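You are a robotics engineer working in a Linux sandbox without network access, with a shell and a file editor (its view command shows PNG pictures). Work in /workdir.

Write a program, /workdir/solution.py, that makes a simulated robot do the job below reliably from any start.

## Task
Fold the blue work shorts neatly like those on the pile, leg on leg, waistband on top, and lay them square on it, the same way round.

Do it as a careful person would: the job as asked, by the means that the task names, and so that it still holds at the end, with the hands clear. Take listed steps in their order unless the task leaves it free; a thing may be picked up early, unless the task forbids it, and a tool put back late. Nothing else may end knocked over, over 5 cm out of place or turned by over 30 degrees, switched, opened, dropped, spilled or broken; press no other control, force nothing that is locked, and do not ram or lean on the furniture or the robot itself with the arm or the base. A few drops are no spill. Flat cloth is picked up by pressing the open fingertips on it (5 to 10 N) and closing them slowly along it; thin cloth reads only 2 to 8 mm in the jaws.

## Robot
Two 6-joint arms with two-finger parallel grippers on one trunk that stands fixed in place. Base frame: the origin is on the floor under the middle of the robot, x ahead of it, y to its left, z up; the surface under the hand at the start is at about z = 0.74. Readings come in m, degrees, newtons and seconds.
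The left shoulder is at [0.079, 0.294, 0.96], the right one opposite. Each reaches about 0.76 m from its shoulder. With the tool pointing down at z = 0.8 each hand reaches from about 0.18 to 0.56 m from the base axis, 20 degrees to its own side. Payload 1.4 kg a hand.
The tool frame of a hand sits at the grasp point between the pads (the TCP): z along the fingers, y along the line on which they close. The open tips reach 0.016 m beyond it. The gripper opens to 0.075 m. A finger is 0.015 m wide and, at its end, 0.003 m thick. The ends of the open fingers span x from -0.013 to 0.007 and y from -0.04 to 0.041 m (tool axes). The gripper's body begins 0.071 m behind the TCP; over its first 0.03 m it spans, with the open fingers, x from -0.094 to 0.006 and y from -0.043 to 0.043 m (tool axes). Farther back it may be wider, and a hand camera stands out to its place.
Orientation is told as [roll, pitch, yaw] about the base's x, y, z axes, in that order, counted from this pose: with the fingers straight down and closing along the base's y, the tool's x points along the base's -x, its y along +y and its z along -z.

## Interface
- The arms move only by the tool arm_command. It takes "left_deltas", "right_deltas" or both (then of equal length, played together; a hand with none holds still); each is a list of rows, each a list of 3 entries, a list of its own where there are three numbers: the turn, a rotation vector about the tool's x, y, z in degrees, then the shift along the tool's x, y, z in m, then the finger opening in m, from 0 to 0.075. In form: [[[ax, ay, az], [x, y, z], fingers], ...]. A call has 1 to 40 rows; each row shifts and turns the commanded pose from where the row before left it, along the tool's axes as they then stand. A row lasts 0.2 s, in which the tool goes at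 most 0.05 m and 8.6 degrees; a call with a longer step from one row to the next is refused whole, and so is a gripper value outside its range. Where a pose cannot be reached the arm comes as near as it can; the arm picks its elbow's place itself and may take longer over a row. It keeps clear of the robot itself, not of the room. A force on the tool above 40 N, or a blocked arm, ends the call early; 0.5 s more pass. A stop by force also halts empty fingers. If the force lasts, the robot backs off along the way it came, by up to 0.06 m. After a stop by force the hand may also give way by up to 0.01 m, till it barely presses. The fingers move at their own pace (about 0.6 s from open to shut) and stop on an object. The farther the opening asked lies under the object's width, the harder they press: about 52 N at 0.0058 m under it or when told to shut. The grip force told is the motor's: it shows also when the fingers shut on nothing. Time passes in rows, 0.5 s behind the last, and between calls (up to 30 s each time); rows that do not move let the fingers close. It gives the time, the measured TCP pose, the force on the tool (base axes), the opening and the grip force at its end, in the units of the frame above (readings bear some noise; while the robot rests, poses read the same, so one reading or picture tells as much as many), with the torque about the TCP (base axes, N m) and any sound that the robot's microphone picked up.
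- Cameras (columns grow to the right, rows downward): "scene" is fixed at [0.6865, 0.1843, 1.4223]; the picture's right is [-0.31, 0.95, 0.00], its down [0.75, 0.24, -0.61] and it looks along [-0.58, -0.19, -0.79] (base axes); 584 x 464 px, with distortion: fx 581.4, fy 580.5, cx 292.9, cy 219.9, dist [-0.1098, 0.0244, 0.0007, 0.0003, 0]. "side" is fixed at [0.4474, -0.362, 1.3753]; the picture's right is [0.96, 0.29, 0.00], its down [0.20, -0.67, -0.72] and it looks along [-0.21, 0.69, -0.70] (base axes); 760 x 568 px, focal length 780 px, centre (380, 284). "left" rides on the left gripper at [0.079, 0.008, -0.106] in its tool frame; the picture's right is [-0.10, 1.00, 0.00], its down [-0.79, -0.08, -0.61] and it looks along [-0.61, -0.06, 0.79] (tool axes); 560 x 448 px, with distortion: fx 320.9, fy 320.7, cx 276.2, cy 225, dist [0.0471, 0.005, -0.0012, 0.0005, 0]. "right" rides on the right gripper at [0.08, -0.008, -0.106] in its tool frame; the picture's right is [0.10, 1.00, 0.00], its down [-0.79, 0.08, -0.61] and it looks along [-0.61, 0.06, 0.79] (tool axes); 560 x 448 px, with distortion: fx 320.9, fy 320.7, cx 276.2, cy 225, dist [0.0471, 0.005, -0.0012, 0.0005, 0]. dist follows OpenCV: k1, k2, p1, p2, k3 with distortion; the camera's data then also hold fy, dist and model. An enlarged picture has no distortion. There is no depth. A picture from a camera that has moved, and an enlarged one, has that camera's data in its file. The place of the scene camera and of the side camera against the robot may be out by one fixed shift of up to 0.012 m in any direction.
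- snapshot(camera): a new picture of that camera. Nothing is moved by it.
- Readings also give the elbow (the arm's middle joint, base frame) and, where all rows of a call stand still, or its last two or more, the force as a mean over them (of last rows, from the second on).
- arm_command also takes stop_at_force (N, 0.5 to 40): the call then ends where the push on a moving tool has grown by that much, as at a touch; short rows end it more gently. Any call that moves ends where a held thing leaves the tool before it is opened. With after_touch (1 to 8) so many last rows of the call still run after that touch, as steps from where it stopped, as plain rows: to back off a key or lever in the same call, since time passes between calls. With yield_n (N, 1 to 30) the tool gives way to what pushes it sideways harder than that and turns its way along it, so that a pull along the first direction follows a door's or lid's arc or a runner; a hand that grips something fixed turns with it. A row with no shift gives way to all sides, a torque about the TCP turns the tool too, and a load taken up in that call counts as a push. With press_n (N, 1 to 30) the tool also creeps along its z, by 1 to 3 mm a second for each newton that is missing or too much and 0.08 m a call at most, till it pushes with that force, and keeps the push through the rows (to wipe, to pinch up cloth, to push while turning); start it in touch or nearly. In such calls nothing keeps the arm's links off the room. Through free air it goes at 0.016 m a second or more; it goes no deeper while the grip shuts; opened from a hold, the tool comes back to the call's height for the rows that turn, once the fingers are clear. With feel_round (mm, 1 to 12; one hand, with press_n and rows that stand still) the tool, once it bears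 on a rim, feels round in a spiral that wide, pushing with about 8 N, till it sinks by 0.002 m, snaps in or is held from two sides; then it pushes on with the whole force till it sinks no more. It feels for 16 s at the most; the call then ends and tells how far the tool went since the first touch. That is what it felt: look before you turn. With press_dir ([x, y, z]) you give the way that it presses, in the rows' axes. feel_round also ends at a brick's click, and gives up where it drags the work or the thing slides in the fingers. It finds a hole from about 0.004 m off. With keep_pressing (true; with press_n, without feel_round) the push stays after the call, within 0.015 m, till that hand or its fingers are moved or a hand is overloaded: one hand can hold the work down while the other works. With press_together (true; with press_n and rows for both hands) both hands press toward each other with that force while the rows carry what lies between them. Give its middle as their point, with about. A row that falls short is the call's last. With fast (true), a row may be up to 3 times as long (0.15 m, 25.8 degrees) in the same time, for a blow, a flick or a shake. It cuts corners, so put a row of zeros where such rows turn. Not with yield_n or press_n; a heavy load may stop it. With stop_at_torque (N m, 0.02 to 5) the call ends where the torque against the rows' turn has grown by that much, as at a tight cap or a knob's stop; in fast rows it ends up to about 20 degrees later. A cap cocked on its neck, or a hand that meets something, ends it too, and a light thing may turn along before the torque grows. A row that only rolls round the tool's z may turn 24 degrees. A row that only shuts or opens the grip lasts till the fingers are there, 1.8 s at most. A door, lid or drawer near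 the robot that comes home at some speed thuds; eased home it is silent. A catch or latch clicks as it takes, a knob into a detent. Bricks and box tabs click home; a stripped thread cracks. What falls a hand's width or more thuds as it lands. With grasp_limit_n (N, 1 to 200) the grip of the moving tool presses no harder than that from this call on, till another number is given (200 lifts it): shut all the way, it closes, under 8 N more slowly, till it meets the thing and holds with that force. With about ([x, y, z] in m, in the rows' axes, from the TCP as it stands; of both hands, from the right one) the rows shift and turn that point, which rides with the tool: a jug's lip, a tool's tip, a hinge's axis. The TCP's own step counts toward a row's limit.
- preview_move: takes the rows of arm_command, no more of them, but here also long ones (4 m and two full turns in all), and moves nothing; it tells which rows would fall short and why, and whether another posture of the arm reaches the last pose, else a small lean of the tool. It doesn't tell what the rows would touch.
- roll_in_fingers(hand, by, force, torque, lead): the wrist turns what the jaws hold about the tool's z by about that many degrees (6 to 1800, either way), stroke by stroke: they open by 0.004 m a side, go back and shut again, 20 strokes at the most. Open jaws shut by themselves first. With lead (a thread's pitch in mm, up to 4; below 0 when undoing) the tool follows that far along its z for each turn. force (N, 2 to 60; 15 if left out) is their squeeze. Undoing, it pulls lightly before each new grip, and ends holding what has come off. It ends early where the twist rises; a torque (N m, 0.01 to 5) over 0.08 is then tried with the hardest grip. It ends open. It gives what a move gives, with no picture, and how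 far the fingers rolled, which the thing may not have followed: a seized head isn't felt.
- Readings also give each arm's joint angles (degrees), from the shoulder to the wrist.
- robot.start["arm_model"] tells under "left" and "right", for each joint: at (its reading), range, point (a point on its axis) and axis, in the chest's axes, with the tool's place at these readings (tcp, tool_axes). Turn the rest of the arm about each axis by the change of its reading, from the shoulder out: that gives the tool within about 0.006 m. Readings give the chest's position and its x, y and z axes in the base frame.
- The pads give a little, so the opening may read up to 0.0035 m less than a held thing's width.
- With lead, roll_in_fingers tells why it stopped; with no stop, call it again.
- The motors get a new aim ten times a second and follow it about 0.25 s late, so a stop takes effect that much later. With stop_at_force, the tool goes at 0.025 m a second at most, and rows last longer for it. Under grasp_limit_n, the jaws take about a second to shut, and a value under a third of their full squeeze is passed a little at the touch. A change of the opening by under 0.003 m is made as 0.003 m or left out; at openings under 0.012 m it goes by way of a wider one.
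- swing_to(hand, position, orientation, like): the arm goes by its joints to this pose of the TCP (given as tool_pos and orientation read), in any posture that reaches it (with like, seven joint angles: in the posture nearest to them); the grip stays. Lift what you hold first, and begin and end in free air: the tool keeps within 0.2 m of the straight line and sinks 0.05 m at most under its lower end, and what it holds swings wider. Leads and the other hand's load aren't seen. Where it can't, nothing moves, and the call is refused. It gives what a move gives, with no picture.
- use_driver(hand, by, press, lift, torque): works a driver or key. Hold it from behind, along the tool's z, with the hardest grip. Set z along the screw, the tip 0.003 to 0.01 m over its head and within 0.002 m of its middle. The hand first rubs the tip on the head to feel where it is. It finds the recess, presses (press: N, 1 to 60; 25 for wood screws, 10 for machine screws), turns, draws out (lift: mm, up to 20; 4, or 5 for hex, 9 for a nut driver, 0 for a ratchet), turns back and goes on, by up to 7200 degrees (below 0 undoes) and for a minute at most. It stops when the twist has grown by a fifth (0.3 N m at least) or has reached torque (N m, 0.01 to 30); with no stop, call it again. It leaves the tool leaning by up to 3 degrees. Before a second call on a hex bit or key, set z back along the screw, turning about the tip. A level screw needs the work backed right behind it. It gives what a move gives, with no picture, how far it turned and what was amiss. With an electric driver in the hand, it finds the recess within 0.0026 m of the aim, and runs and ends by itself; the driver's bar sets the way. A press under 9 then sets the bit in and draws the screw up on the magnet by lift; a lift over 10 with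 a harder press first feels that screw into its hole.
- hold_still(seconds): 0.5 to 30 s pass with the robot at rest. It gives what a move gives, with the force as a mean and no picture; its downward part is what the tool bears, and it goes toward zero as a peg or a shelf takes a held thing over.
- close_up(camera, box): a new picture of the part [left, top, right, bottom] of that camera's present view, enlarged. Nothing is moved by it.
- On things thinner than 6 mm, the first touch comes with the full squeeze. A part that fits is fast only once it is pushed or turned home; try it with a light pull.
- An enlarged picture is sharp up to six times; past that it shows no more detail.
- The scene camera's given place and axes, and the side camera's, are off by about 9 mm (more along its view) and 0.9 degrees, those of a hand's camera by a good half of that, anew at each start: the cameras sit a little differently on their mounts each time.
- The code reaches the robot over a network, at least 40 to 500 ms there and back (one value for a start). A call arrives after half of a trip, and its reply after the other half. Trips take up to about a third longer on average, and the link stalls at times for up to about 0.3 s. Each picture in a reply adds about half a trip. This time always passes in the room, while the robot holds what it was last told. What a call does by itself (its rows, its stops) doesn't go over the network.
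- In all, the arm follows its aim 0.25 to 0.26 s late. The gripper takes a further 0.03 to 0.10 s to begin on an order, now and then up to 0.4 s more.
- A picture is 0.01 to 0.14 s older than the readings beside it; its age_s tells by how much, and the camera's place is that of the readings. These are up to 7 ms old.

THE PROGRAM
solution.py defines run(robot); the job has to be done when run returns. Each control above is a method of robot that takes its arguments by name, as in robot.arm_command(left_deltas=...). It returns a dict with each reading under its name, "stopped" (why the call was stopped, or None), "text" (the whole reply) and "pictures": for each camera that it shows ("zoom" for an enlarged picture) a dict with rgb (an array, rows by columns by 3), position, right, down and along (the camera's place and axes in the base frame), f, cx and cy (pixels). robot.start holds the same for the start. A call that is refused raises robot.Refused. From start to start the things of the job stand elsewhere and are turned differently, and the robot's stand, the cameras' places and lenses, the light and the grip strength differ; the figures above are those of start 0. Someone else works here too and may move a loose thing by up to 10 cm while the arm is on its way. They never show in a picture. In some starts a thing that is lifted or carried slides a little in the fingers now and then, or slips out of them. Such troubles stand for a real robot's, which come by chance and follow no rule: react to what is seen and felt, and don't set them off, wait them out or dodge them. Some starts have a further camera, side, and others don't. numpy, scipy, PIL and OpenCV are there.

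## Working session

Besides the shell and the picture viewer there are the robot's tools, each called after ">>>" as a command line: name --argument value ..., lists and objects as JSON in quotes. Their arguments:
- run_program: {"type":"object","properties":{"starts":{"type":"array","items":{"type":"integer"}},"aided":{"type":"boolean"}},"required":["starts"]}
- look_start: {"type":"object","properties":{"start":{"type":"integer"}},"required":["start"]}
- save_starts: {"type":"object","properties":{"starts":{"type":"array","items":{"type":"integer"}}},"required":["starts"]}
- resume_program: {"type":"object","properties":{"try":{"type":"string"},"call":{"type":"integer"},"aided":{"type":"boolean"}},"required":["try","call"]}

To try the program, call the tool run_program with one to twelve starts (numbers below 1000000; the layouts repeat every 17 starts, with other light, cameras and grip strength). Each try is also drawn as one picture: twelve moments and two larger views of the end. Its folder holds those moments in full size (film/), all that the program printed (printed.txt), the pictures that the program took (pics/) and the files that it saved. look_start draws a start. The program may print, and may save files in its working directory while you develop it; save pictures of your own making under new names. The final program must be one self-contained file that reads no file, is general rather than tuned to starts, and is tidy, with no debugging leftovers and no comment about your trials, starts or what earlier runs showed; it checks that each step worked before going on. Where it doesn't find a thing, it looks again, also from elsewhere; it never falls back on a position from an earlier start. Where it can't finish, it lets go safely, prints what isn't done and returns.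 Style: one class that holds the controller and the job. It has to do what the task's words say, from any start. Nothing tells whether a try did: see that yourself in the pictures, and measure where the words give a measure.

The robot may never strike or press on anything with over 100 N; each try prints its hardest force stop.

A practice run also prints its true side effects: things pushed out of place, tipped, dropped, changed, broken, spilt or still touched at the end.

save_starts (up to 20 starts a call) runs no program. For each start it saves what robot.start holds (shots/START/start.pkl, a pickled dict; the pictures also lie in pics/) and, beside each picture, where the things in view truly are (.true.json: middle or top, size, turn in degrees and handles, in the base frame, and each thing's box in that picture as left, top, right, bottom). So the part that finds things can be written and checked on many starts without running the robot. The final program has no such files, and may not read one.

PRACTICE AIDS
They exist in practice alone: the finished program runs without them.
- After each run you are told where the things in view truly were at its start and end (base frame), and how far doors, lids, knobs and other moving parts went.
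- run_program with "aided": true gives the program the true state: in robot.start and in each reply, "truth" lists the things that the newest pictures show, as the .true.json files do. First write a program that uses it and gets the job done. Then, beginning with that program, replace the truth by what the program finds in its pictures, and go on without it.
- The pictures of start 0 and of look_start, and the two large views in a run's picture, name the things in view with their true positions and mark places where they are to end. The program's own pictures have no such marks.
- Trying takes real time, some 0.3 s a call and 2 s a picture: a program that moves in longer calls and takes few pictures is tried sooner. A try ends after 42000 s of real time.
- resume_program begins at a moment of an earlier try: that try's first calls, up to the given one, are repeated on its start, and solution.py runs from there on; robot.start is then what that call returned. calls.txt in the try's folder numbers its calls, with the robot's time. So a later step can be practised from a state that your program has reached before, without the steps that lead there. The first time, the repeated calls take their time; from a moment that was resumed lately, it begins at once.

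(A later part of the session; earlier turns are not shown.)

>>> run_program --starts '[221,222,244,250,200,253,238,206,214,234,252,203]' --aided true

```text
start 221: the program ran to its end; ended at 227 s after 165 calls; force stops 0; side effects: none; picture: runs/028_start221/film.png
truly, at the start (base frame, m): blue work shorts middle [0.433, 0.09, 0.743], its own corners (two of the hem, then the upper outer ends) [[0.195, 0.407, 0.746], [0.195, -0.227, 0.746], [0.675, -0.108, 0.747], [0.674, 0.285, 0.751]], the middle of its top edge [0.675, 0.09, 0.742], 100% lying open; yellow duster middle [0.342, 0.558, 0.756], its own corners [[0.371, 0.53, 0.743], [0.343, 0.424, 0.741], [0.268, 0.576, 0.766], [0.403, 0.657, 0.741]], 28% lying open; folded blue shorts middle [0.419, -0.413, 0.764], turned -84.0 degrees; folded blue shorts middle [0.424, -0.407, 0.748], turned -87.0 degrees
truly, at the end (base frame, m): blue work shorts middle [0.407, -0.393, 0.781], its own corners (two of the hem, then the upper outer ends) [[0.487, -0.562, 0.773], [0.527, -0.537, 0.766], [0.564, -0.418, 0.775], [0.549, -0.443, 0.796]], the middle of its top edge [0.537, -0.253, 0.794], 32% lying open; folded blue shorts middle [0.419, -0.414, 0.764], turned -84.0 degrees; folded blue shorts middle [0.424, -0.407, 0.748], turned -87.0 degrees; yellow duster middle [0.342, 0.558, 0.756], its own corners [[0.371, 0.53, 0.743], [0.343, 0.424, 0.741], [0.268, 0.576, 0.766], [0.403, 0.657, 0.741]], 28% lying open
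{'A': 0.01} t=227 hems [ 191 -313] [ 234 -292] waist [ 283 -178] [ 265 -201] neck [273 -11] box [ 15 -11] [   1 -276] [ 234 -292] [273  -3] top 0.800

start 222: the program ran to its end; ended at 246 s after 137 calls; force stops 0; side effects: none; picture: runs/028_start222/film.png
truly, at the start (base frame, m): blue work shorts middle [0.433, -0.11, 0.743], its own corners (two of the hem, then the upper outer ends) [[0.195, 0.207, 0.746], [0.195, -0.427, 0.746], [0.675, -0.308, 0.747], [0.674, 0.085, 0.751]], the middle of its top edge [0.675, -0.11, 0.742], 100% lying open; yellow duster middle [0.342, 0.358, 0.756], its own corners [[0.371, 0.33, 0.743], [0.343, 0.224, 0.741], [0.268, 0.376, 0.766], [0.403, 0.457, 0.741]], 28% lying open; folded blue shorts middle [0.328, -0.615, 0.764], turned -89.0 degrees; folded blue shorts middle [0.333, -0.609, 0.748], turned -91.0 degrees
truly, at the end (base frame, m): blue work shorts middle [0.31, -0.59, 0.781], its own corners (two of the hem, then the upper outer ends) [[0.375, -0.745, 0.774], [0.403, -0.762, 0.77], [0.465, -0.636, 0.774], [0.448, -0.639, 0.803]], the middle of its top edge [0.448, -0.454, 0.792], 31% lying open; folded blue shorts middle [0.328, -0.615, 0.764], turned -89.0 degrees; yellow duster middle [0.342, 0.358, 0.756], its own corners [[0.371, 0.33, 0.743], [0.343, 0.224, 0.741], [0.268, 0.376, 0.766], [0.403, 0.457, 0.741]], 28% lying open; folded blue shorts middle [0.333, -0.609, 0.748], turned -91.0 degrees
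{'A': 0.01} t=246 hems [ 184 -289] [ 211 -307] waist [ 276 -182] [ 259 -185] neck [262   0] box [15  2] [  -4 -272] [ 211 -307] [263   2] top 0.804

start 244: the program ran to its end; ended at 273 s after 159 calls; force stops 0; side effects: none; picture: runs/028_start244/film.png
truly, at the start (base frame, m): blue work shorts middle [0.533, 0.09, 0.743], its own corners (two of the hem, then the upper outer ends) [[0.295, 0.407, 0.746], [0.295, -0.227, 0.746], [0.775, -0.108, 0.747], [0.774, 0.285, 0.751]], the middle of its top edge [0.775, 0.09, 0.742], 100% lying open; yellow duster middle [0.442, 0.558, 0.756], its own corners [[0.471, 0.53, 0.743], [0.443, 0.424, 0.741], [0.368, 0.576, 0.766], [0.503, 0.657, 0.741]], 28% lying open; folded blue shorts middle [0.426, -0.422, 0.764], turned -90.0 degrees; folded blue shorts middle [0.431, -0.416, 0.748], turned -93.0 degrees
truly, at the end (base frame, m): blue work shorts middle [0.41, -0.403, 0.781], its own corners (two of the hem, then the upper outer ends) [[0.46, -0.582, 0.776], [0.513, -0.557, 0.77], [0.569, -0.444, 0.776], [0.55, -0.464, 0.803]], the middle of its top edge [0.558, -0.276, 0.798], 33% lying open; folded blue shorts middle [0.426, -0.422, 0.764], turned -90.0 degrees; folded blue shorts middle [0.432, -0.416, 0.748], turned -93.0 degrees; yellow duster middle [0.442, 0.558, 0.756], its own corners [[0.471, 0.53, 0.743], [0.443, 0.424, 0.741], [0.368, 0.576, 0.766], [0.503, 0.657, 0.741]], 28% lying open
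{'A': 0.01} t=272 hems [ 173 -318] [ 226 -294] waist [ 282 -181] [ 263 -201] neck [271 -13] box [  4 -10] [  -1 -284] [ 226 -294] [273  -5] top 0.805

start 250: the program ran to its end; ended at 229 s after 139 calls; force stops 0; side effects: none; picture: runs/028_start250/film.png
truly, at the start (base frame, m): blue work shorts middle [0.433, -0.06, 0.743], its own corners (two of the hem, then the upper outer ends) [[0.195, 0.257, 0.746], [0.195, -0.377, 0.746], [0.675, -0.258, 0.747], [0.674, 0.135, 0.751]], the middle of its top edge [0.675, -0.06, 0.742], 100% lying open; yellow duster middle [0.342, 0.408, 0.756], its own corners [[0.371, 0.38, 0.743], [0.343, 0.274, 0.741], [0.268, 0.426, 0.766], [0.403, 0.507, 0.741]], 28% lying open
truly, at the end (base frame, m): blue work shorts middle [0.31, -0.542, 0.781], its own corners (two of the hem, then the upper outer ends) [[0.364, -0.714, 0.774], [0.415, -0.696, 0.777], [0.465, -0.596, 0.775], [0.456, -0.594, 0.8]], the middle of its top edge [0.456, -0.406, 0.788], 31% lying open; folded blue shorts middle [0.331, -0.569, 0.764], turned -86.0 degrees; yellow duster middle [0.342, 0.408, 0.756], its own corners [[0.371, 0.38, 0.743], [0.343, 0.274, 0.741], [0.268, 0.426, 0.766], [0.403, 0.507, 0.741]], 28% lying open; folded blue shorts middle [0.336, -0.563, 0.748], turned -89.0 degrees; red sealant bottle middle [0.203, 0.594, 0.775], turned 22.0 degrees; black caddy middle [0.385, 0.71, 0.753], turned 0.0 degrees; purple threadlocker bottle middle [0.203, 0.652, 0.775], turned 22.0 degrees
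{'A': 0.01} t=228 hems [ 162 -305] [ 214 -291] waist [ 271 -195] [ 262 -192] neck [275  -5] box [9 0] [ -12 -260] [ 214 -291] [275  -5] top 0.802

start 200: the program ran to its end; ended at 259 s after 146 calls; force stops 0; side effects: none; picture: runs/028_start200/film.png
truly, at the start (base frame, m): blue work shorts middle [0.483, -0.11, 0.743], its own corners (two of the hem, then the upper outer ends) [[0.245, 0.207, 0.746], [0.245, -0.427, 0.746], [0.725, -0.308, 0.747], [0.724, 0.085, 0.751]], the middle of its top edge [0.725, -0.11, 0.742], 100% lying open; yellow duster middle [0.392, 0.358, 0.756], its own corners [[0.421, 0.33, 0.743], [0.393, 0.224, 0.741], [0.318, 0.376, 0.766], [0.453, 0.457, 0.741]], 28% lying open; folded blue shorts middle [0.425, -0.615, 0.764], turned -86.0 degrees; folded blue shorts middle [0.43, -0.609, 0.748], turned -89.0 degrees
truly, at the end (base frame, m): blue work shorts middle [0.41, -0.59, 0.782], its own corners (two of the hem, then the upper outer ends) [[0.496, -0.721, 0.773], [0.512, -0.744, 0.762], [0.561, -0.64, 0.776], [0.55, -0.632, 0.802]], the middle of its top edge [0.54, -0.45, 0.786], 30% lying open; folded blue shorts middle [0.425, -0.615, 0.764], turned -86.0 degrees; yellow duster middle [0.392, 0.358, 0.756], its own corners [[0.421, 0.33, 0.743], [0.393, 0.224, 0.741], [0.318, 0.376, 0.766], [0.453, 0.457, 0.741]], 28% lying open; folded blue shorts middle [0.43, -0.609, 0.748], turned -89.0 degrees; black caddy middle [0.435, 0.66, 0.753], turned 0.0 degrees
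{'A': 0.01} t=259 hems [ 202 -269] [ 217 -293] waist [ 273 -193] [ 263 -184] neck [265  -2] box [ 8 -1] [   4 -269] [ 222 -289] [265  -2] top 0.806

start 253: the program ran to its end; ended at 220 s after 134 calls; force stops 0; side effects: none; picture: runs/028_start253/film.png
truly, at the start (base frame, m): blue work shorts middle [0.433, -0.01, 0.743], its own corners (two of the hem, then the upper outer ends) [[0.195, 0.307, 0.746], [0.195, -0.327, 0.746], [0.675, -0.208, 0.747], [0.674, 0.185, 0.751]], the middle of its top edge [0.675, -0.01, 0.742], 100% lying open; folded blue shorts middle [0.33, -0.514, 0.764], turned -93.0 degrees; folded blue shorts middle [0.336, -0.509, 0.748], turned -96.0 degrees; yellow duster middle [0.342, 0.458, 0.756], its own corners [[0.371, 0.43, 0.743], [0.343, 0.324, 0.741], [0.268, 0.476, 0.766], [0.403, 0.557, 0.741]], 28% lying open
truly, at the end (base frame, m): blue work shorts middle [0.309, -0.494, 0.781], its own corners (two of the hem, then the upper outer ends) [[0.322, -0.661, 0.773], [0.367, -0.693, 0.764], [0.472, -0.565, 0.781], [0.47, -0.525, 0.799]], the middle of its top edge [0.471, -0.37, 0.775], 33% lying open; folded blue shorts middle [0.33, -0.514, 0.764], turned -93.0 degrees; folded blue shorts middle [0.336, -0.509, 0.748], turned -96.0 degrees; yellow duster middle [0.342, 0.458, 0.756], its own corners [[0.371, 0.43, 0.743], [0.343, 0.324, 0.741], [0.268, 0.476, 0.766], [0.403, 0.557, 0.741]], 28% lying open; red sealant bottle middle [0.203, 0.644, 0.775], turned 22.0 degrees
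{'A': 0.01} t=219 hems [ 139 -306] [ 185 -335] waist [ 283 -202] [ 279 -162] neck [272  -7] box [   9 -283] [ 185 -335] [271   5] [ 9 -7] top 0.806

start 238: the program ran to its end; ended at 276 s after 161 calls; force stops 0; side effects: none; picture: runs/028_start238/film.png
truly, at the start (base frame, m): blue work shorts middle [0.433, 0.09, 0.743], its own corners (two of the hem, then the upper outer ends) [[0.195, 0.407, 0.746], [0.195, -0.227, 0.746], [0.675, -0.108, 0.747], [0.674, 0.285, 0.751]], the middle of its top edge [0.675, 0.09, 0.742], 100% lying open; yellow duster middle [0.342, 0.558, 0.756], its own corners [[0.371, 0.53, 0.743], [0.343, 0.424, 0.741], [0.268, 0.576, 0.766], [0.403, 0.657, 0.741]], 28% lying open; folded blue shorts middle [0.419, -0.413, 0.764], turned -84.0 degrees; folded blue shorts middle [0.424, -0.407, 0.748], turned -87.0 degrees
truly, at the end (base frame, m): blue work shorts middle [0.406, -0.393, 0.781], its own corners (two of the hem, then the upper outer ends) [[0.476, -0.57, 0.774], [0.521, -0.543, 0.771], [0.562, -0.423, 0.774], [0.557, -0.429, 0.801]], the middle of its top edge [0.535, -0.242, 0.793], 33% lying open; folded blue shorts middle [0.419, -0.413, 0.764], turned -84.0 degrees; folded blue shorts middle [0.424, -0.407, 0.748], turned -87.0 degrees; yellow duster middle [0.342, 0.558, 0.756], its own corners [[0.371, 0.53, 0.743], [0.343, 0.424, 0.741], [0.268, 0.576, 0.766], [0.403, 0.657, 0.741]], 28% lying open
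{'A': 0.017} t=275 hems [ 179 -321] [ 227 -298] waist [ 280 -183] [ 275 -189] neck [272  -1] box [ 16 -10] [  26 -304] [ 227 -298] [273   2] top 0.804

start 206: the program ran to its end; ended at 206 s after 135 calls; force stops 0; side effects: none; picture: runs/028_start206/film.png
truly, at the start (base frame, m): blue work shorts middle [0.433, -0.01, 0.743], its own corners (two of the hem, then the upper outer ends) [[0.195, 0.307, 0.746], [0.195, -0.327, 0.746], [0.675, -0.208, 0.747], [0.674, 0.185, 0.751]], the middle of its top edge [0.675, -0.01, 0.742], 100% lying open; folded blue shorts middle [0.365, -0.507, 0.764], turned -89.0 degrees; folded blue shorts middle [0.37, -0.5, 0.748], turned -92.0 degrees
truly, at the end (base frame, m): blue work shorts middle [0.347, -0.491, 0.782], its own corners (two of the hem, then the upper outer ends) [[0.389, -0.671, 0.77], [0.427, -0.666, 0.774], [0.503, -0.545, 0.777], [0.494, -0.543, 0.803]], the middle of its top edge [0.502, -0.357, 0.788], 32% lying open; folded blue shorts middle [0.365, -0.507, 0.764], turned -89.0 degrees; folded blue shorts middle [0.37, -0.5, 0.748], turned -92.0 degrees; yellow duster middle [0.342, 0.458, 0.756], its own corners [[0.371, 0.43, 0.743], [0.343, 0.324, 0.741], [0.268, 0.476, 0.766], [0.403, 0.557, 0.741]], 28% lying open; red sealant bottle middle [0.203, 0.644, 0.775], turned 22.0 degrees
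{'A': 0.017} t=206 hems [ 160 -323] [ 198 -319] waist [ 276 -199] [ 267 -197] neck [279 -11] box [16 -3] [  -2 -270] [ 198 -319] [279 -11] top 0.811

start 214: the program ran to its end; ended at 238 s after 150 calls; force stops 0; side effects: none; picture: runs/028_start214/film.png
truly, at the start (base frame, m): blue work shorts middle [0.483, 0.09, 0.743], its own corners (two of the hem, then the upper outer ends) [[0.245, 0.407, 0.746], [0.245, -0.227, 0.746], [0.725, -0.108, 0.747], [0.724, 0.285, 0.751]], the middle of its top edge [0.725, 0.09, 0.742], 100% lying open; folded blue shorts middle [0.413, -0.411, 0.764], turned -90.0 degrees; folded blue shorts middle [0.418, -0.405, 0.748], turned -92.0 degrees; yellow duster middle [0.392, 0.558, 0.756], its own corners [[0.421, 0.53, 0.743], [0.393, 0.424, 0.741], [0.317, 0.576, 0.766], [0.453, 0.657, 0.741]], 28% lying open
truly, at the end (base frame, m): blue work shorts middle [0.401, -0.392, 0.781], its own corners (two of the hem, then the upper outer ends) [[0.45, -0.57, 0.773], [0.489, -0.565, 0.772], [0.547, -0.458, 0.779], [0.547, -0.435, 0.801]], the middle of its top edge [0.55, -0.262, 0.776], 31% lying open; folded blue shorts middle [0.413, -0.411, 0.764], turned -90.0 degrees; folded blue shorts middle [0.418, -0.405, 0.748], turned -92.0 degrees; yellow duster middle [0.392, 0.558, 0.756], its own corners [[0.421, 0.53, 0.743], [0.393, 0.424, 0.741], [0.317, 0.576, 0.766], [0.453, 0.657, 0.741]], 28% lying open
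{'A': 0.017} t=238 hems [ 176 -318] [ 215 -312] waist [ 273 -206] [ 273 -183] neck [276 -10] box [15 -2] [   5 -274] [ 215 -312] [276  -7] top 0.802

start 234: the program ran to its end; ended at 232 s after 146 calls; force stops 0; side effects: none; picture: runs/028_start234/film.png
truly, at the start (base frame, m): blue work shorts middle [0.483, -0.11, 0.743], its own corners (two of the hem, then the upper outer ends) [[0.245, 0.207, 0.746], [0.245, -0.427, 0.746], [0.725, -0.308, 0.747], [0.724, 0.085, 0.751]], the middle of its top edge [0.725, -0.11, 0.742], 100% lying open; yellow duster middle [0.392, 0.358, 0.756], its own corners [[0.421, 0.33, 0.743], [0.393, 0.224, 0.741], [0.318, 0.376, 0.766], [0.453, 0.457, 0.741]], 28% lying open; folded blue shorts middle [0.425, -0.615, 0.764], turned -86.0 degrees; folded blue shorts middle [0.43, -0.609, 0.748], turned -89.0 degrees
truly, at the end (base frame, m): blue work shorts middle [0.414, -0.599, 0.782], its own corners (two of the hem, then the upper outer ends) [[0.488, -0.757, 0.773], [0.509, -0.765, 0.762], [0.566, -0.655, 0.774], [0.551, -0.65, 0.797]], the middle of its top edge [0.55, -0.464, 0.789], 31% lying open; yellow duster middle [0.392, 0.358, 0.756], its own corners [[0.421, 0.33, 0.743], [0.393, 0.224, 0.741], [0.318, 0.376, 0.766], [0.453, 0.457, 0.741]], 28% lying open; folded blue shorts middle [0.425, -0.615, 0.764], turned -86.0 degrees; folded blue shorts middle [0.43, -0.609, 0.748], turned -89.0 degrees; black caddy middle [0.435, 0.66, 0.753], turned 0.0 degrees; yellow oil bottle middle [0.253, 0.66, 0.779], turned 22.0 degrees
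{'A': 0.017} t=232 hems [ 192 -305] [ 212 -314] waist [ 277 -208] [ 262 -202] neck [274 -17] box [29 -4] [  -3 -277] [ 212 -314] [274 -17] top 0.807

start 252: the program ran to its end; ended at 238 s after 139 calls; force stops 0; side effects: none; picture: runs/028_start252/film.png
truly, at the start (base frame, m): blue work shorts middle [0.433, -0.06, 0.743], its own corners (two of the hem, then the upper outer ends) [[0.195, 0.257, 0.746], [0.195, -0.377, 0.746], [0.675, -0.258, 0.747], [0.674, 0.135, 0.751]], the middle of its top edge [0.675, -0.06, 0.742], 100% lying open; yellow duster middle [0.342, 0.408, 0.756], its own corners [[0.371, 0.38, 0.743], [0.343, 0.274, 0.741], [0.268, 0.426, 0.766], [0.403, 0.507, 0.741]], 28% lying open
truly, at the end (base frame, m): blue work shorts middle [0.366, -0.528, 0.782], its own corners (two of the hem, then the upper outer ends) [[0.441, -0.685, 0.774], [0.486, -0.676, 0.772], [0.519, -0.579, 0.778], [0.511, -0.569, 0.802]], the middle of its top edge [0.501, -0.385, 0.785], 31% lying open; folded blue shorts middle [0.382, -0.551, 0.764], turned -85.0 degrees; yellow duster middle [0.342, 0.408, 0.756], its own corners [[0.371, 0.38, 0.743], [0.343, 0.274, 0.741], [0.268, 0.426, 0.766], [0.403, 0.507, 0.741]], 28% lying open; folded blue shorts middle [0.387, -0.545, 0.748], turned -87.0 degrees; red sealant bottle middle [0.203, 0.594, 0.775], turned 22.0 degrees; purple threadlocker bottle middle [0.203, 0.652, 0.775], turned 22.0 degrees; black caddy middle [0.385, 0.71, 0.753], turned 0.0 degrees
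{'A': 0.017} t=237 hems [ 186 -297] [ 232 -292] waist [ 273 -198] [ 266 -188] neck [272  -4] box [  5 -13] [   6 -266] [ 232 -292] [272  -4] top 0.809

start 203: the program ran to its end; ended at 214 s after 138 calls; force stops 0; side effects: none; picture: runs/028_start203/film.png
truly, at the start (base frame, m): blue work shorts middle [0.433, -0.01, 0.743], its own corners (two of the hem, then the upper outer ends) [[0.195, 0.307, 0.746], [0.195, -0.327, 0.746], [0.675, -0.208, 0.747], [0.674, 0.185, 0.751]], the middle of its top edge [0.675, -0.01, 0.742], 100% lying open; yellow duster middle [0.342, 0.458, 0.756], its own corners [[0.371, 0.43, 0.743], [0.343, 0.324, 0.741], [0.268, 0.476, 0.766], [0.403, 0.557, 0.741]], 28% lying open; folded blue shorts middle [0.345, -0.505, 0.764], turned -88.0 degrees; folded blue shorts middle [0.35, -0.498, 0.748], turned -91.0 degrees
truly, at the end (base frame, m): blue work shorts middle [0.328, -0.487, 0.782], its own corners (two of the hem, then the upper outer ends) [[0.371, -0.645, 0.778], [0.417, -0.648, 0.765], [0.491, -0.545, 0.776], [0.471, -0.529, 0.806]], the middle of its top edge [0.476, -0.35, 0.786], 32% lying open; folded blue shorts middle [0.344, -0.505, 0.764], turned -88.0 degrees; folded blue shorts middle [0.35, -0.498, 0.748], turned -91.0 degrees; yellow duster middle [0.342, 0.458, 0.756], its own corners [[0.371, 0.43, 0.743], [0.343, 0.324, 0.741], [0.268, 0.476, 0.766], [0.403, 0.557, 0.741]], 28% lying open; red sealant bottle middle [0.203, 0.644, 0.775], turned 22.0 degrees
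{'A': 0.017} t=214 hems [ 161 -299] [ 207 -304] waist [ 285 -204] [ 265 -187] neck [276  -8] box [ 10 -11] [   3 -283] [ 207 -304] [276  -8] top 0.810
```

```bash
cd /workdir; python3 dev/waist.py 028; sed -n 1,30p dev/fin.py; grep -h "tight\|!" runs/028_*/log.txt | cut -c1-130 | sort | uniq -c | sort -rn | head -8; for n in 221 222 244 250 200 253 238 206 214 234 252 203; do echo $n $(grep overhang runs/028_start$n/log.txt | cut -c13-36); done
```

```text
028 221 L0  F1w 470 -185 | sm w 470 -201 nk 477 -15 hem  11 -330 | slant  8 held 214 217 | low 283 up 265 neck 273 hems 234 191 near  15   1
028 238 L0  F1w 477 -180 | sm w 474 -204 nk 477 -15 hem  21 -328 | slant  8 held 214 217 | low 280 up 275 neck 272 hems 227 179 near  16  26
028 222 L1  F1w 465 -189 | sm w 463 -195 nk 479  -9 hem  18 -317 | slant 24 held 214 216 | low 276 up 259 neck 262 hems 211 184 near  15  -4
028 206 L2  F1w 474 -188 | sm w 474 -200 nk 480 -11 hem  19 -332 | slant 18 held 214 214 | low 276 up 267 neck 279 hems 198 160 near  16  -2
028 244 L6  F1w 470 -196 | sm w 472 -207 nk 478 -16 hem  14 -331 | slant 12 held 214 216 | low 282 up 263 neck 271 hems 226 173 near   4  -1
028 214 L10 F1w 475 -172 | sm w 474 -186 nk 474  -2 hem  30 -326 | slant  8 held 214 214 | low 273 up 273 neck 276 hems 215 176 near  15   5
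028 250 L12 F1w 474 -180 | sm w 474 -189 nk 479  -4 hem  19 -330 | slant 20 held 214 215 | low 271 up 262 neck 275 hems 214 162 near   9 -12
028 234 L13 F1w 480 -180 | sm w 480 -190 nk 480  -4 hem  24 -327 | slant 32 held 216 215 | low 277 up 262 neck 274 hems 212 192 near  29  -3
028 200 L13 F1w 473 -186 | sm w 470 -188 nk 479  -5 hem  16 -310 | slant 32 held 215 216 | low 273 up 263 neck 265 hems 217 202 near   8   4
028 252 L14 F1w 477 -182 | sm w 476 -194 nk 478  -6 hem  22 -322 | slant 22 held 214 215 | low 273 up 266 neck 272 hems 232 186 near   5   6
028 253 L15 F1w 474 -171 | sm w 475 -170 nk 480  -1 hem  33 -271 | slant 18 held 213 215 | low 283 up 279 neck 272 hems 185 139 near   9 185
028 203 L16 F1w 480 -179 | sm w 475 -189 nk 478  -7 hem  21 -309 | slant 14 held 213 215 | low 285 up 265 neck 276 hems 207 161 near  10   3
028 mean    F1w 474 -182 | sm w 473 -193 nk 478  -8 hem  21 -319 | slant 18 held 214 215 | low 278 up 267 neck 272 hems 215 175 near  13  17
028 sd      [ 4  7  4  9  2  5  6 16  8  1  1  5  6  5 14 17  6 51]
"""final state table: centre offset and extents in the pile frame"""
import sys,glob,re
sys.path.insert(0,'/workdir/dev')
from top import *
m=cv2.fillPoly(np.zeros((400,600),np.uint8),[np.round(HALF*1000).astype(np.int32)],1);y,x=np.nonzero(m)
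ideal=np.array([np.abs(x-202).mean(),-y.mean()]);print('ideal centre',ideal.round())
for b in sys.argv[1:]:
  for d in sorted(glob.glob(f'/workdir/runs/{b}_start*'),key=lambda s:int(s.split('start')[1])%17):
    n=int(d.split('start')[1]);L=load(f'{b}_{n}');E=[e for e in L if 'square_up' in e['tag']]
    if not E: continue
    e=E[-1];t=truth(e,'blue work shorts')[0];p=true_pile(e);txt=open(d+'/log.txt').read()
    K=1000*local(p,np.array(t['corners']+t['own_corners']+[t['neck']]))
    la=re.findall(r'landing \(array\(\[(.*?)\]\), (\d+)\) \[(.*?)\]',txt)[-1];f=lambda s:np.array(s.replace(',',' ').split(),float)
    err=f(la[2]);tow=1000*np.linalg.norm(f(la[0])[:2]-err[:2]);mid=1000*(local(p,place(err,[0.139,-0.158]))-[0.139,-0.158])
    oh=re.findall(r'overhang \[(.*?)\]',txt)[-1]
    print(b,'%3d L%-2d'%(n,n%17),'sl %2s tow %3.0f'%(la[1],tow),'pileerr %3.0f %3.0f %4.1f'%(*mid,err[2]-p[2]),'| c %3.0f %3.0f'%tuple(1000*local(p,t['centre'])-ideal),'| near %3.0f far %3.0f left %3.0f right %3.0f'%(K[:,0].min(),K[:,0].max()-278,K[:,1].max(),K[:,1].min()+317),'neck %3.0f %3.0f'%(K[-1,0]-278,K[-1,1]),'hem %3.0f'%(K[4:6,0].max()-202),'top %2.0f'%(1000*t['top_z']-772),'oh',oh)
      2     ! right hand out of reach, approached as far as the arm can: row 21 (row 21: the arm would meet the robot's body; short by 0.0
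      1     ! right hand out of reach, approached as far as the arm can: row 20 (row 20: the arm would meet the robot's body; short by 0.0
      1     ! left hand out of reach, approached as far as the arm can: row 1 (row 1: the arm is stretched; short by 0.0 m and 3.0 degrees
      1     ! left hand out of reach, approached as far as the arm can: row 1 (row 1: the arm can't take that pose from this posture; shor
221 [-3. 3. 8. -7.] hems
222 [ -4. 7. 8. -17.] h
244 [ 0. 1. 11. -19.] h
250 [ 4. 4. 11. -19.] h
200 [ -3. 6. 10. -15.] h
253 [ 8. 8. 18. -7.] hems
238 [ -1. 5. 9. -16.] h
206 [ 3. 4. 13. -4.] hems
214 [ 1. 1. 3. -3.] hems
234 [ 2. 6. 0. -14.] h
252 [ 0. 2. 8. -17.] h
203 [-1. 5. 14. -9.] hems
```

```bash
cd /workdir; OMP_NUM_THREADS=1 python3 dev/top.py p 0.0013 4 028 221,222,244,250,200,253,238,206,214,234,252,203 square_up:right:-1
```

```text
(no output)
```

View /workdir/tmp/a.png

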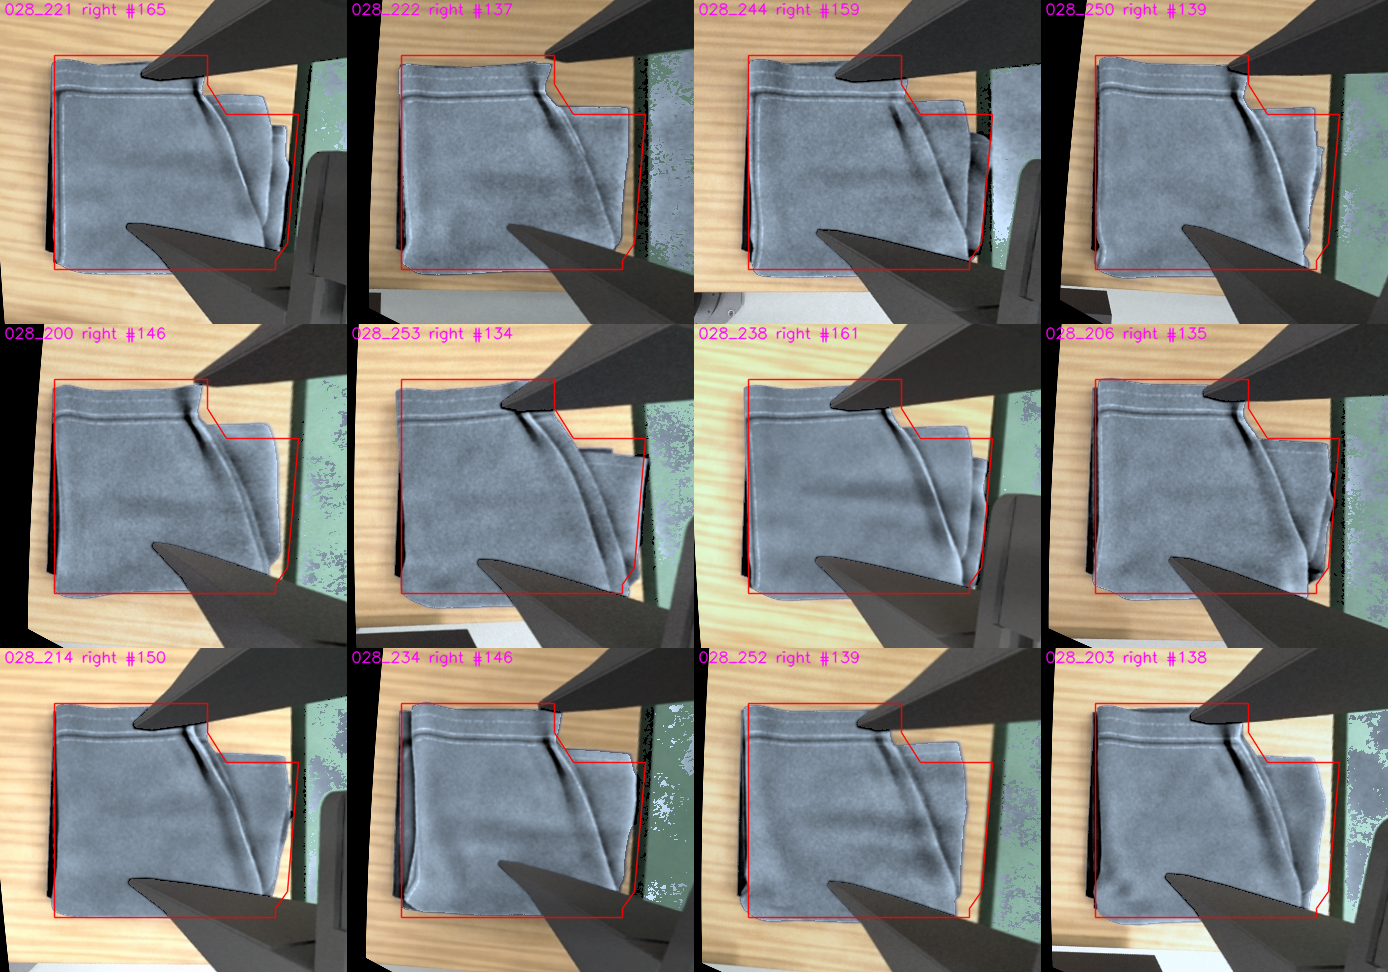

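```bash
cd /workdir; OMP_NUM_THREADS=1 python3 dev/fin.py 028 | cut -c1-150; grep -n "take\|find_base\|find_halved" runs/028_start253/log.txt | grep -v "^[0-9]*:#" | cut -c1-250
```

```text
ideal centre [ 116. -143.]
028 221 L0  sl  8 tow   0 pileerr  -2   6 -1.5 | c  13   7 | near   1 far   5 left  -3 right   4 neck  -5 -11 hem  32 top 28 oh -3.  3.  8. -7.
028 238 L0  sl  8 tow   0 pileerr  -5   4 -1.6 | c  12   6 | near  16 far   2 left   2 right  -4 neck  -6  -1 hem  25 top 32 oh  -1.   5.   9. -16.
028 222 L1  sl 24 tow  90 pileerr  -2  -2 -0.7 | c   5  10 | near  -4 far  -2 left   2 right  10 neck -16   0 hem   9 top 32 oh  -4.   7.   8. -17.
028 206 L2  sl 18 tow   0 pileerr  -1   6 -1.3 | c   5   1 | near  -2 far   1 left  -3 right  -6 neck   1 -11 hem  -4 top 39 oh  3.  4. 13. -4.
028 244 L6  sl 12 tow   0 pileerr  -6   5 -2.0 | c   7   4 | near  -1 far   4 left  -5 right  -2 neck  -7 -13 hem  24 top 33 oh   0.   1.  11. -19.
028 214 L10 sl  8 tow   0 pileerr  -2   7 -1.6 | c  11   4 | near   5 far  -2 left  -2 right  -0 neck  -2 -10 hem  13 top 30 oh  1.  1.  3. -3.
028 250 L12 sl 20 tow  29 pileerr  -6  -2 -1.8 | c   3  13 | near -12 far  -3 left  -0 right  12 neck  -3  -5 hem  12 top 30 oh   4.   4.  11. -19.
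028 234 L13 sl 32 tow 140 pileerr   0   2 -1.7 | c  13   2 | near  -3 far  -1 left  -4 right   3 neck  -4 -17 hem  10 top 35 oh   2.   6.   0. -14.
028 200 L13 sl 32 tow 140 pileerr  -2   0 -1.8 | c   9  11 | near   4 far  -5 left  -1 right  24 neck -13  -2 hem  15 top 34 oh  -3.   6.  10. -15.
028 252 L14 sl 22 tow  10 pileerr  -2  10 -1.4 | c   9   9 | near   5 far  -5 left  -4 right  20 neck  -6  -4 hem  30 top 37 oh   0.   2.   8. -17.
028 253 L15 sl 18 tow   0 pileerr  -7   2 -1.7 | c   0   4 | near   9 far   5 left   5 right -18 neck  -6  -7 hem -17 top 34 oh  8.  8. 18. -7.
028 203 L16 sl 14 tow   0 pileerr  -2   5 -1.5 | c   7   4 | near   3 far   7 left  -8 right  13 neck  -2  -8 hem   5 top 38 oh -1.  5. 14. -9.
11:    fit@30 take<take_hem [ 0.188  0.    -0.824] from [ 0.189 -0.009 -0.032] seen 1.00 bare 0.00 | true base [ 0.194 -0.01   0.113] corners [0.001 0.317] [0.48  0.194] neck [ 0.481 -0.001] top 0.758
15:     take [0.084 0.297] 
19:    fit@40 take<take_waist [ 0.187 -0.005 -0.006] from [ 0.189 -0.009 -0.032] seen 0.99 bare 0.00 | true base [ 0.194 -0.01   0.48 ] corners [0.06 0.21] [0.479 0.194] neck [ 0.478 -0.002] top 0.796
24:     take [0.432 0.17 ] 
26:    fit@49 find_base<fold_leg_on_leg [ 0.194  0.019 15.539] from [ 0.2    0.027 15.2  ] seen 0.95 bare 0.00 | true base [ 0.199  0.017 15.502] corners [0.058 0.216] [0.462 0.154] neck [ 0.479 -0.001] top 0.923
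28:    fit@54 find_base<fold_leg_on_leg [ 0.194  0.019 15.499] from [ 0.194  0.019 15.539] seen 0.78 bare 0.00 | true base [ 0.199  0.017 15.502] corners [ 0.071 -0.071] [ 0.464 -0.062] neck [ 0.481 -0.002] top 0.928
33:    fit@62 find<find_halved [ 0.195  0.022 15.64 ] from [ 0.194  0.019 15.499] seen 0.90 bare 0.00 | true base [ 0.2    0.018 15.345] corners [ 0.084 -0.229] [ 0.474 -0.171] neck [ 0.48  -0.001] top 0.778
58:    fit@90 find<find_halved [ 0.197  0.031 14.437] from [ 0.195  0.022 15.64 ] seen 0.95 bare 0.00 | true base [ 0.2    0.018 15.345] corners [ 0.033 -0.271] [ 0.475 -0.17 ] neck [ 0.48  -0.001] top 0.780
62:    fit@100 take_across<fold_onto_pile [ 0.196  0.03  15.31 ] from [ 0.197  0.031 14.437] seen 0.82 bare 0.00 | true base [ 0.2    0.018 15.345] corners [ 0.033 -0.271] [ 0.475 -0.17 ] neck [ 0.48  -0.001] top 0.780
71:     take_across [[ 0.213 -0.034] [ 0.215 -0.264]] 
```

```bash
cd /workdir; for r in 028_start253 026_start253 028_start214; do echo $r; grep -A5 "find_base<fold_leg" runs/$r/log.txt | tail -6 | cut -c1-230; grep "joints\|  take " runs/$r/log.txt; done
```

```text
028_start253
    fit@54 find_base<fold_leg_on_leg [ 0.194  0.019 15.499] from [ 0.194  0.019 15.539] seen 0.78 bare 0.00 | true base [ 0.199  0.017 15.502] corners [ 0.071 -0.071] [ 0.464 -0.062] neck [ 0.481 -0.002] top 0.928
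#55 fold_leg_on_leg<run t=73 w=2199 | l [ 0.663 -0.009  0.761] [-11.   6.  49.] F[ 0. -1.  1.] w0.0042 | r [ 0.331 -0.206  0.759] [16. 30.  3.] F[-1.  1.  2.] w0.0074 
#56 let_go<fold_leg_on_leg t=75 w=2320 | l [ 0.664 -0.01   0.762] [-11.   5.  50.] F[-7.  4.  2.] w0.0496 | r [ 0.33  -0.205  0.759] [16. 30.  2.] F[-1.  1.  0.] w0.0499 
#57 rise<let_go t=77 w=2402 | l [ 0.663 -0.009  0.828] [-11.   5.  51.] F[ 3. -2. -2.] w0.0496 | r [ 0.33  -0.205  0.828] [16. 30.  2.] F[-0. -1. -2.] w0.0499 
#58 find_halved<fold_leg_on_leg t=81 w=2421 | l [0.474 0.192 0.996] [-64.  12.   3.] F[ 4. -2.  1.] w0.0746 | r [ 0.306 -0.209  0.997] [15.  1. -1.] F[-4. -2. -2.] w0.0749 
    fit@62 find<find_halved [ 0.195  0.022 15.64 ] from [ 0.194  0.019 15.499] seen 0.90 bare 0.00 | true base [ 0.2    0.018 15.345] corners [ 0.084 -0.229] [ 0.474 -0.171] neck [ 0.48  -0.001] top 0.778
    joints [[0.1, -0.1, -0.1, -0.6, -1.8, -0.2], [-0.5, -0.3, 0.0, 1.9, 0.3, -1.7]] mount [[4.3, -4.1, -3.6], [2.2, 3.9, -0.3]]
     take [0.084 0.297] 
     take [0.432 0.17 ] 
026_start253
    fit@54 find_base<fold_leg_on_leg [ 0.192  0.019 14.987] from [ 0.193  0.019 14.975] seen 0.78 bare 0.00 | true base [ 0.198  0.017 14.984] corners [ 0.063 -0.082] [ 0.458 -0.062] neck [ 0.48  -0.004] top 0.935
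#55 fold_leg_on_leg<run t=71 w=1341 | l [ 0.65  -0.022  0.759] [-10.   6.  49.] F[ 1. -4.  2.] w0.0042 | r [ 0.329 -0.204  0.76 ] [16. 31.  4.] F[-0.  0.  5.] w0.0035 
#56 let_go<fold_leg_on_leg t=73 w=1406 | l [ 0.651 -0.023  0.761] [-10.   5.  49.] F[-6.  4.  1.] w0.0499 | r [ 0.323 -0.206  0.76 ] [15. 31.  3.] F[-2.  2.  2.] w0.0496 
#57 rise<let_go t=74 w=1451 | l [ 0.651 -0.019  0.824] [-10.   6.  50.] F[ 0.  0. -3.] w0.0499 | r [ 0.322 -0.207  0.828] [14. 31.  2.] F[ 0. -0. -3.] w0.0496 
#58 find_halved<fold_leg_on_leg t=79 w=1472 | l [0.473 0.189 0.999] [-65.  13.   3.] F[ 7. -2.  2.] w0.0749 | r [ 0.303 -0.21   0.996] [14.  1. -1.] F[-2. -1. -3.] w0.0746 
    fit@62 find<find_halved [ 0.196  0.02  14.389] from [ 0.192  0.019 14.987] seen 0.97 bare 0.00 | true base [ 0.198  0.017 14.984] corners [ 0.058 -0.221] [ 0.465 -0.191] neck [ 0.481 -0.007] top 0.778
    joints [[0.1, -0.0, -0.1, -0.7, -1.8, -0.3], [-0.4, -0.3, 0.0, 1.9, 0.3, -1.7]] mount [[4.2, -4.1, -3.7], [2.3, 3.8, -0.5]]
     take [0.083 0.297] 
     take [0.431 0.171] 
028_start214
    fit@65 find_base<fold_leg_on_leg [0.217 0.082 6.973] from [0.216 0.08  7.488] seen 0.53 bare 0.00 | true base [0.219 0.08  7.084] corners [ 0.051 -0.104] [ 0.459 -0.053] neck [ 0.476 -0.002] top 0.934
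#66 fold_leg_on_leg<run t=88 w=2543 | l [ 0.686 -0.018  0.762] [-20.  13.  49.] F[-12.   4.   4.] w0.0033 | r [ 0.317 -0.16   0.761] [10. 30.  8.] F[0. 2. 2.] w0.0033 
#67 let_go<fold_leg_on_leg t=89 w=2620 | l [ 0.691 -0.015  0.762] [-20.  14.  50.] F[ 5. -3.  0.] w0.0502 | r [ 0.304 -0.163  0.76 ] [ 7. 30.  4.] F[1. 1. 1.] w0.0504 
#68 rise<let_go t=91 w=2685 | l [ 0.689 -0.014  0.83 ] [-21.  14.  51.] F[10. -6. -1.] w0.0502 | r [ 0.3   -0.165  0.827] [ 6. 30.  3.] F[-0.  1. -2.] w0.0504 
#69 find_halved<fold_leg_on_leg t=95 w=2716 | l [0.516 0.208 0.996] [-72.  14.  -1.] F[ 6. -3.  2.] w0.0750 | r [ 0.294 -0.161  1.   ] [ 5.  4. -6.] F[-3. -2. -2.] w0.0750 
    fit@73 find<find_halved [0.223 0.084 6.38 ] from [0.217 0.082 6.973] seen 0.90 bare 0.01 | true base [0.222 0.08  6.69 ] corners [ 0.022 -0.239] [ 0.475 -0.172] neck [ 0.477 -0.001] top 0.775
    joints [[0.2, -0.2, -0.0, 4.5, -0.7, -1.4], [-0.5, 0.3, -0.0, 5.2, -1.3, 0.4]] mount [[-4.3, -3.9, 0.5], [1.6, -3.5, -0.1]]
     take [0.072 0.297] 
     take [0.435 0.17 ] 
```

```bash
cd /workdir; OMP_NUM_THREADS=1 python3 dev/top.py h 0.0016 4 028 253,214,203,206 find_halved:right:0 find_halved:right:1 find_halved:scene:0 find_halved:scene:1
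```

```text
(no output)
```

View /workdir/tmp/a.png

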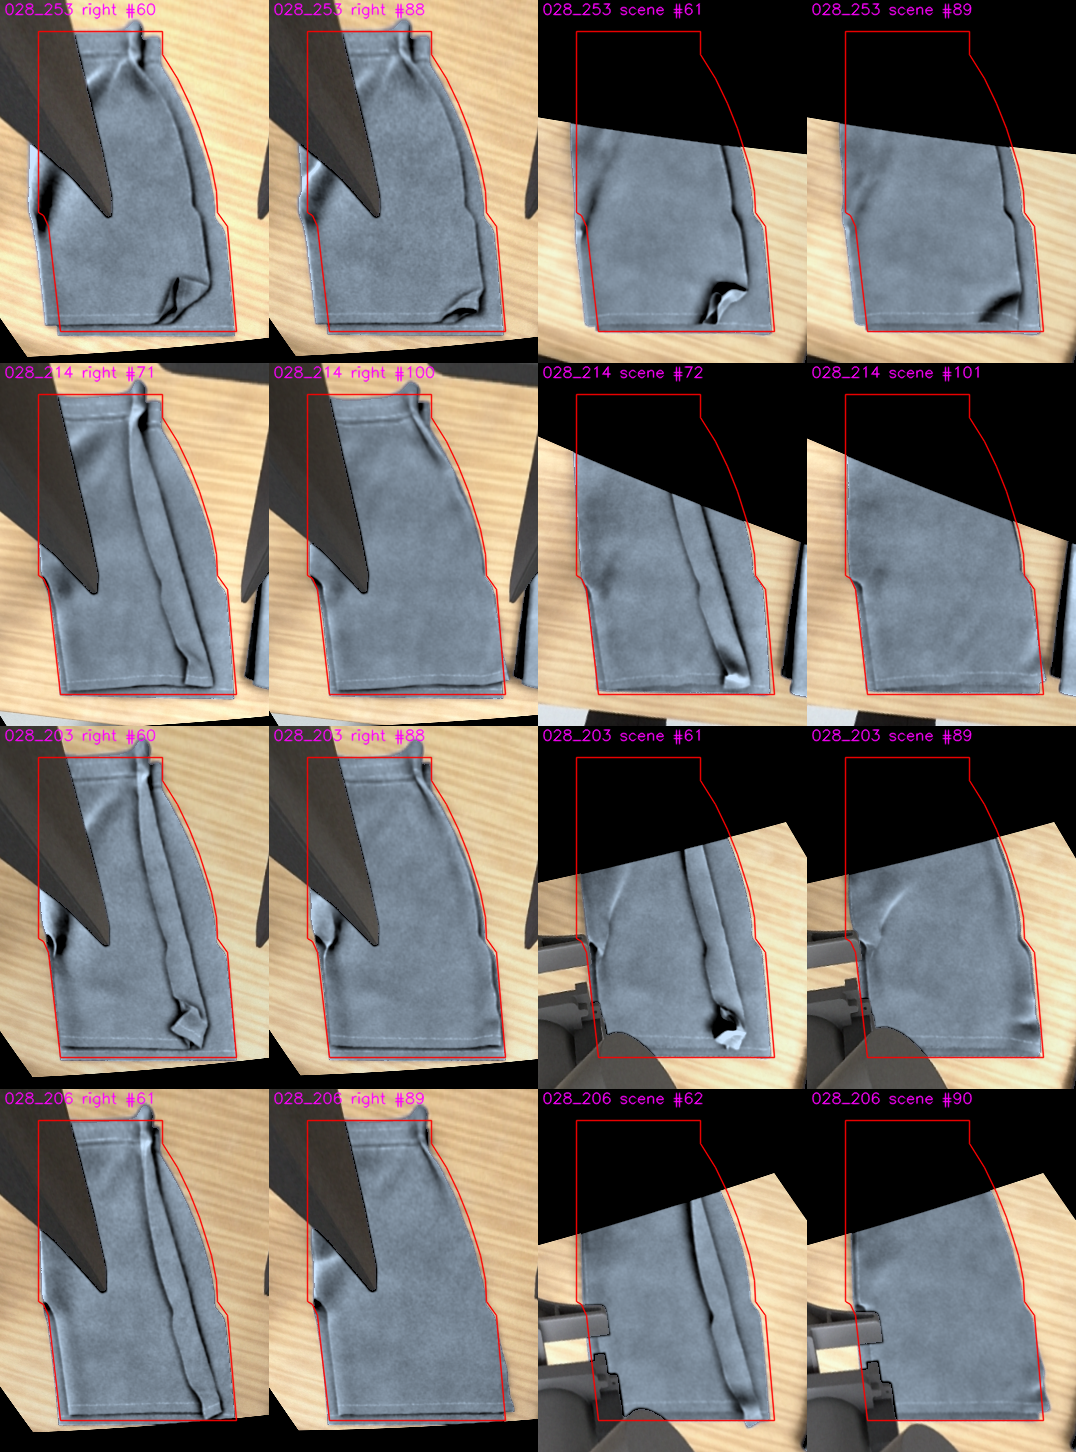

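```bash
cd /workdir; cat > dev/pinch.py <<'E'
import sys,re,glob,numpy as np
R=[]
for d in sorted(glob.glob('runs/0[12]*_start*/log.txt')):
    b=d[5:8];n=int(d.split('start')[1].split('/')[0])
    if b<'015': continue
    t=open(d).read()
    H=re.findall(r'find_halved.*true base \[(.*?)\] corners \[(.*?)\] \[(.*?)\] neck',t)
    W=re.findall(r'gather<take .*\| r \[.*?\] \[(.*?)\] F.*? w([\d.]+)',t);WL=re.findall(r'gather<take .*\| l \[.*?\] \[(.*?)\] F.*? w([\d.]+)',t)
    E=re.findall(r'fold_leg_on_leg<run .*\| l .* w([\d.]+) \| r .* w([\d.]+)',t);tk=re.findall(r'  take \[(.*?)\]',t)
    if len(H)<2 or not W or not E: continue
    g=lambda s,k=1000:[round(k*float(x)) for x in s.split()]
    R.append((float(W[-1][1])*1000,float(E[-1][1])*1000,float(WL[-1][1])*1000,b,n,n%17,g(W[-1][0],1),g(tk[0]),g(H[0][1]),g(H[1][1]),g(H[1][2])))
print(len(R),np.histogram([r[0] for r in R],np.arange(0,12))[0],np.histogram([r[2] for r in R],np.arange(0,12))[0])
for r in sorted(R):
    if r[0]>5 or r[-2][1]>-300 or r[-1][1]>-183: print('%.1f %.1f L%.1f'%r[:3],*r[3:])
E
python3 dev/pinch.py; grep -B3 -A3 "gather<take " runs/028_start253/log.txt | head -9 | cut -c1-160;  grep -B3 -A3 "gather<take " runs/026_start253/log.txt | head -9 | cut -c1-160
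```

```text
90 [ 0  1  7 24 35 13  6  2  2  0  0] [ 0  0  6 15 27 34  6  1  1  0  0]
1.9 49.9 L5.8 023 210 6 [83, 1, 38] [64, 294] [23, -243] [10, -297] [463, -191]
2.9 50.1 L3.8 019 140 4 [71, 1, 12] [66, 295] [42, -272] [7, -299] [467, -189]
4.2 4.0 L2.9 026 234 13 [73, 1, 9] [78, 293] [41, -248] [20, -288] [464, -191]
4.6 50.1 L5.3 015 0 0 [82, 1, 28] [108, 282] [99, -217] [125, -244] [475, -197]
5.1 50.3 L5.1 023 215 11 [77, 0, 36] [89, 299] [57, -226] [21, -325] [466, -194]
5.5 49.8 L5.5 023 114 12 [72, 1, 27] [63, 297] [43, -283] [17, -308] [466, -186]
5.5 50.3 L5.5 016 14 14 [76, 1, 20] [83, 290] [72, -244] [21, -342] [470, -215]
5.6 3.7 L5.6 026 238 0 [82, 1, 31] [95, 286] [41, -204] [15, -324] [464, -203]
5.6 49.9 L5.3 019 113 11 [75, 1, 35] [87, 297] [57, -227] [20, -329] [461, -204]
5.6 50.2 L5.1 023 254 16 [82, 1, 33] [82, 295] [21, -250] [15, -343] [465, -206]
5.7 3.4 L5.5 026 200 13 [73, 1, 9] [73, 294] [70, -267] [5, -322] [463, -203]
5.9 5.6 L5.0 026 203 16 [83, 1, 33] [82, 295] [9, -238] [12, -331] [465, -220]
5.9 50.5 L6.0 023 224 3 [78, 1, 36] [67, 300] [23, -291] [11, -309] [464, -190]
6.0 49.5 L8.3 015 14 14 [78, 1, 20] [83, 293] [74, -245] [56, -323] [479, -203]
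6.1 3.7 L5.4 024 232 11 [77, 1, 37] [89, 302] [43, -231] [21, -336] [472, -212]
6.4 50.2 L2.2 015 15 15 [79, 1, 32] [81, 297] [65, -257] [65, -257] [475, -227]
6.5 50.0 L5.4 017 16 16 [82, 1, 33] [85, 295] [39, -248] [17, -350] [469, -213]
6.6 50.1 L5.0 015 11 11 [76, 1, 38] [93, 302] [89, -293] [87, -298] [476, -214]
6.7 49.6 L3.0 016 3 3 [77, 2, 35] [66, 299] [37, -259] [26, -352] [471, -213]
7.3 7.0 L4.8 024 220 16 [82, 1, 33] [80, 295] [58, -224] [13, -331] [467, -210]
7.7 7.4 L5.1 028 253 15 [79, 1, 34] [84, 297] [84, -229] [33, -271] [475, -170]
8.0 50.4 L5.0 019 132 13 [72, 2, 9] [75, 292] [69, -225] [23, -285] [464, -186]
8.4 7.6 L3.1 028 203 16 [83, 1, 33] [82, 294] [46, -215] [21, -309] [475, -189]
    fit@30 take<take_hem [ 0.188  0.    -0.824] from [ 0.189 -0.009 -0.032] seen 1.00 bare 0.00 | true base [ 0.194 -0.01   0.113] corners [0.001 0.317] [0.48  
#31 touch<take t=40 w=142 | r [0.247 0.302 0.758] [79.  0. 32.] F[ 3.  4. 11.] w0.0602 
#32 touch<take t=41 w=215 | r [0.247 0.302 0.758] [79.  0. 32.] F[-2. -8.  8.] w0.0602 
#33 gather<take t=45 w=400 | r [0.271 0.305 0.757] [79.  1. 34.] F[-4. -7.  9.] w0.0077 
     take [0.084 0.297] 
#34 rise<take_waist t=46 w=485 | r [0.271 0.293 0.763] [79. -0. 33.] F[ 2.  8. -2.] w0.0074 
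#35 take_waist<fold_leg_on_leg t=48 w=563 | r [0.28  0.195 0.792] [79.  0. 39.] F[ 3.  5. -2.] w0.0070 
--
#41 touch<take t=55 w=953 | l [0.625 0.187 0.75 ] [-20.   0.  27.] F[ 1. -0.  1.] w0.0451 
    fit@30 take<take_hem [ 0.188 -0.    -0.905] from [ 0.189 -0.009 -0.07 ] seen 1.00 bare 0.00 | true base [ 0.194 -0.01   0.113] corners [0.001 0.317] [0.48  
#31 touch<take t=40 w=168 | r [0.247 0.3   0.758] [79.  0. 32.] F[-1. -1. 10.] w0.0602 
#32 touch<take t=41 w=228 | r [0.247 0.301 0.758] [79.  0. 32.] F[-3. -8.  9.] w0.0602 
#33 gather<take t=44 w=337 | r [0.271 0.304 0.758] [79.  1. 34.] F[-3. -7. 10.] w0.0045 
     take [0.083 0.297] 
#34 rise<take_waist t=46 w=406 | r [0.271 0.293 0.763] [79.  1. 33.] F[ 2.  9. -2.] w0.0035 
#35 take_waist<fold_leg_on_leg t=47 w=479 | r [0.279 0.194 0.792] [78.  0. 38.] F[ 3.  6. -2.] w0.0035 
--
#41 touch<take t=54 w=761 | l [0.623 0.188 0.751] [-20.   0.  27.] F[-1.  0.  1.] w0.0451 
```

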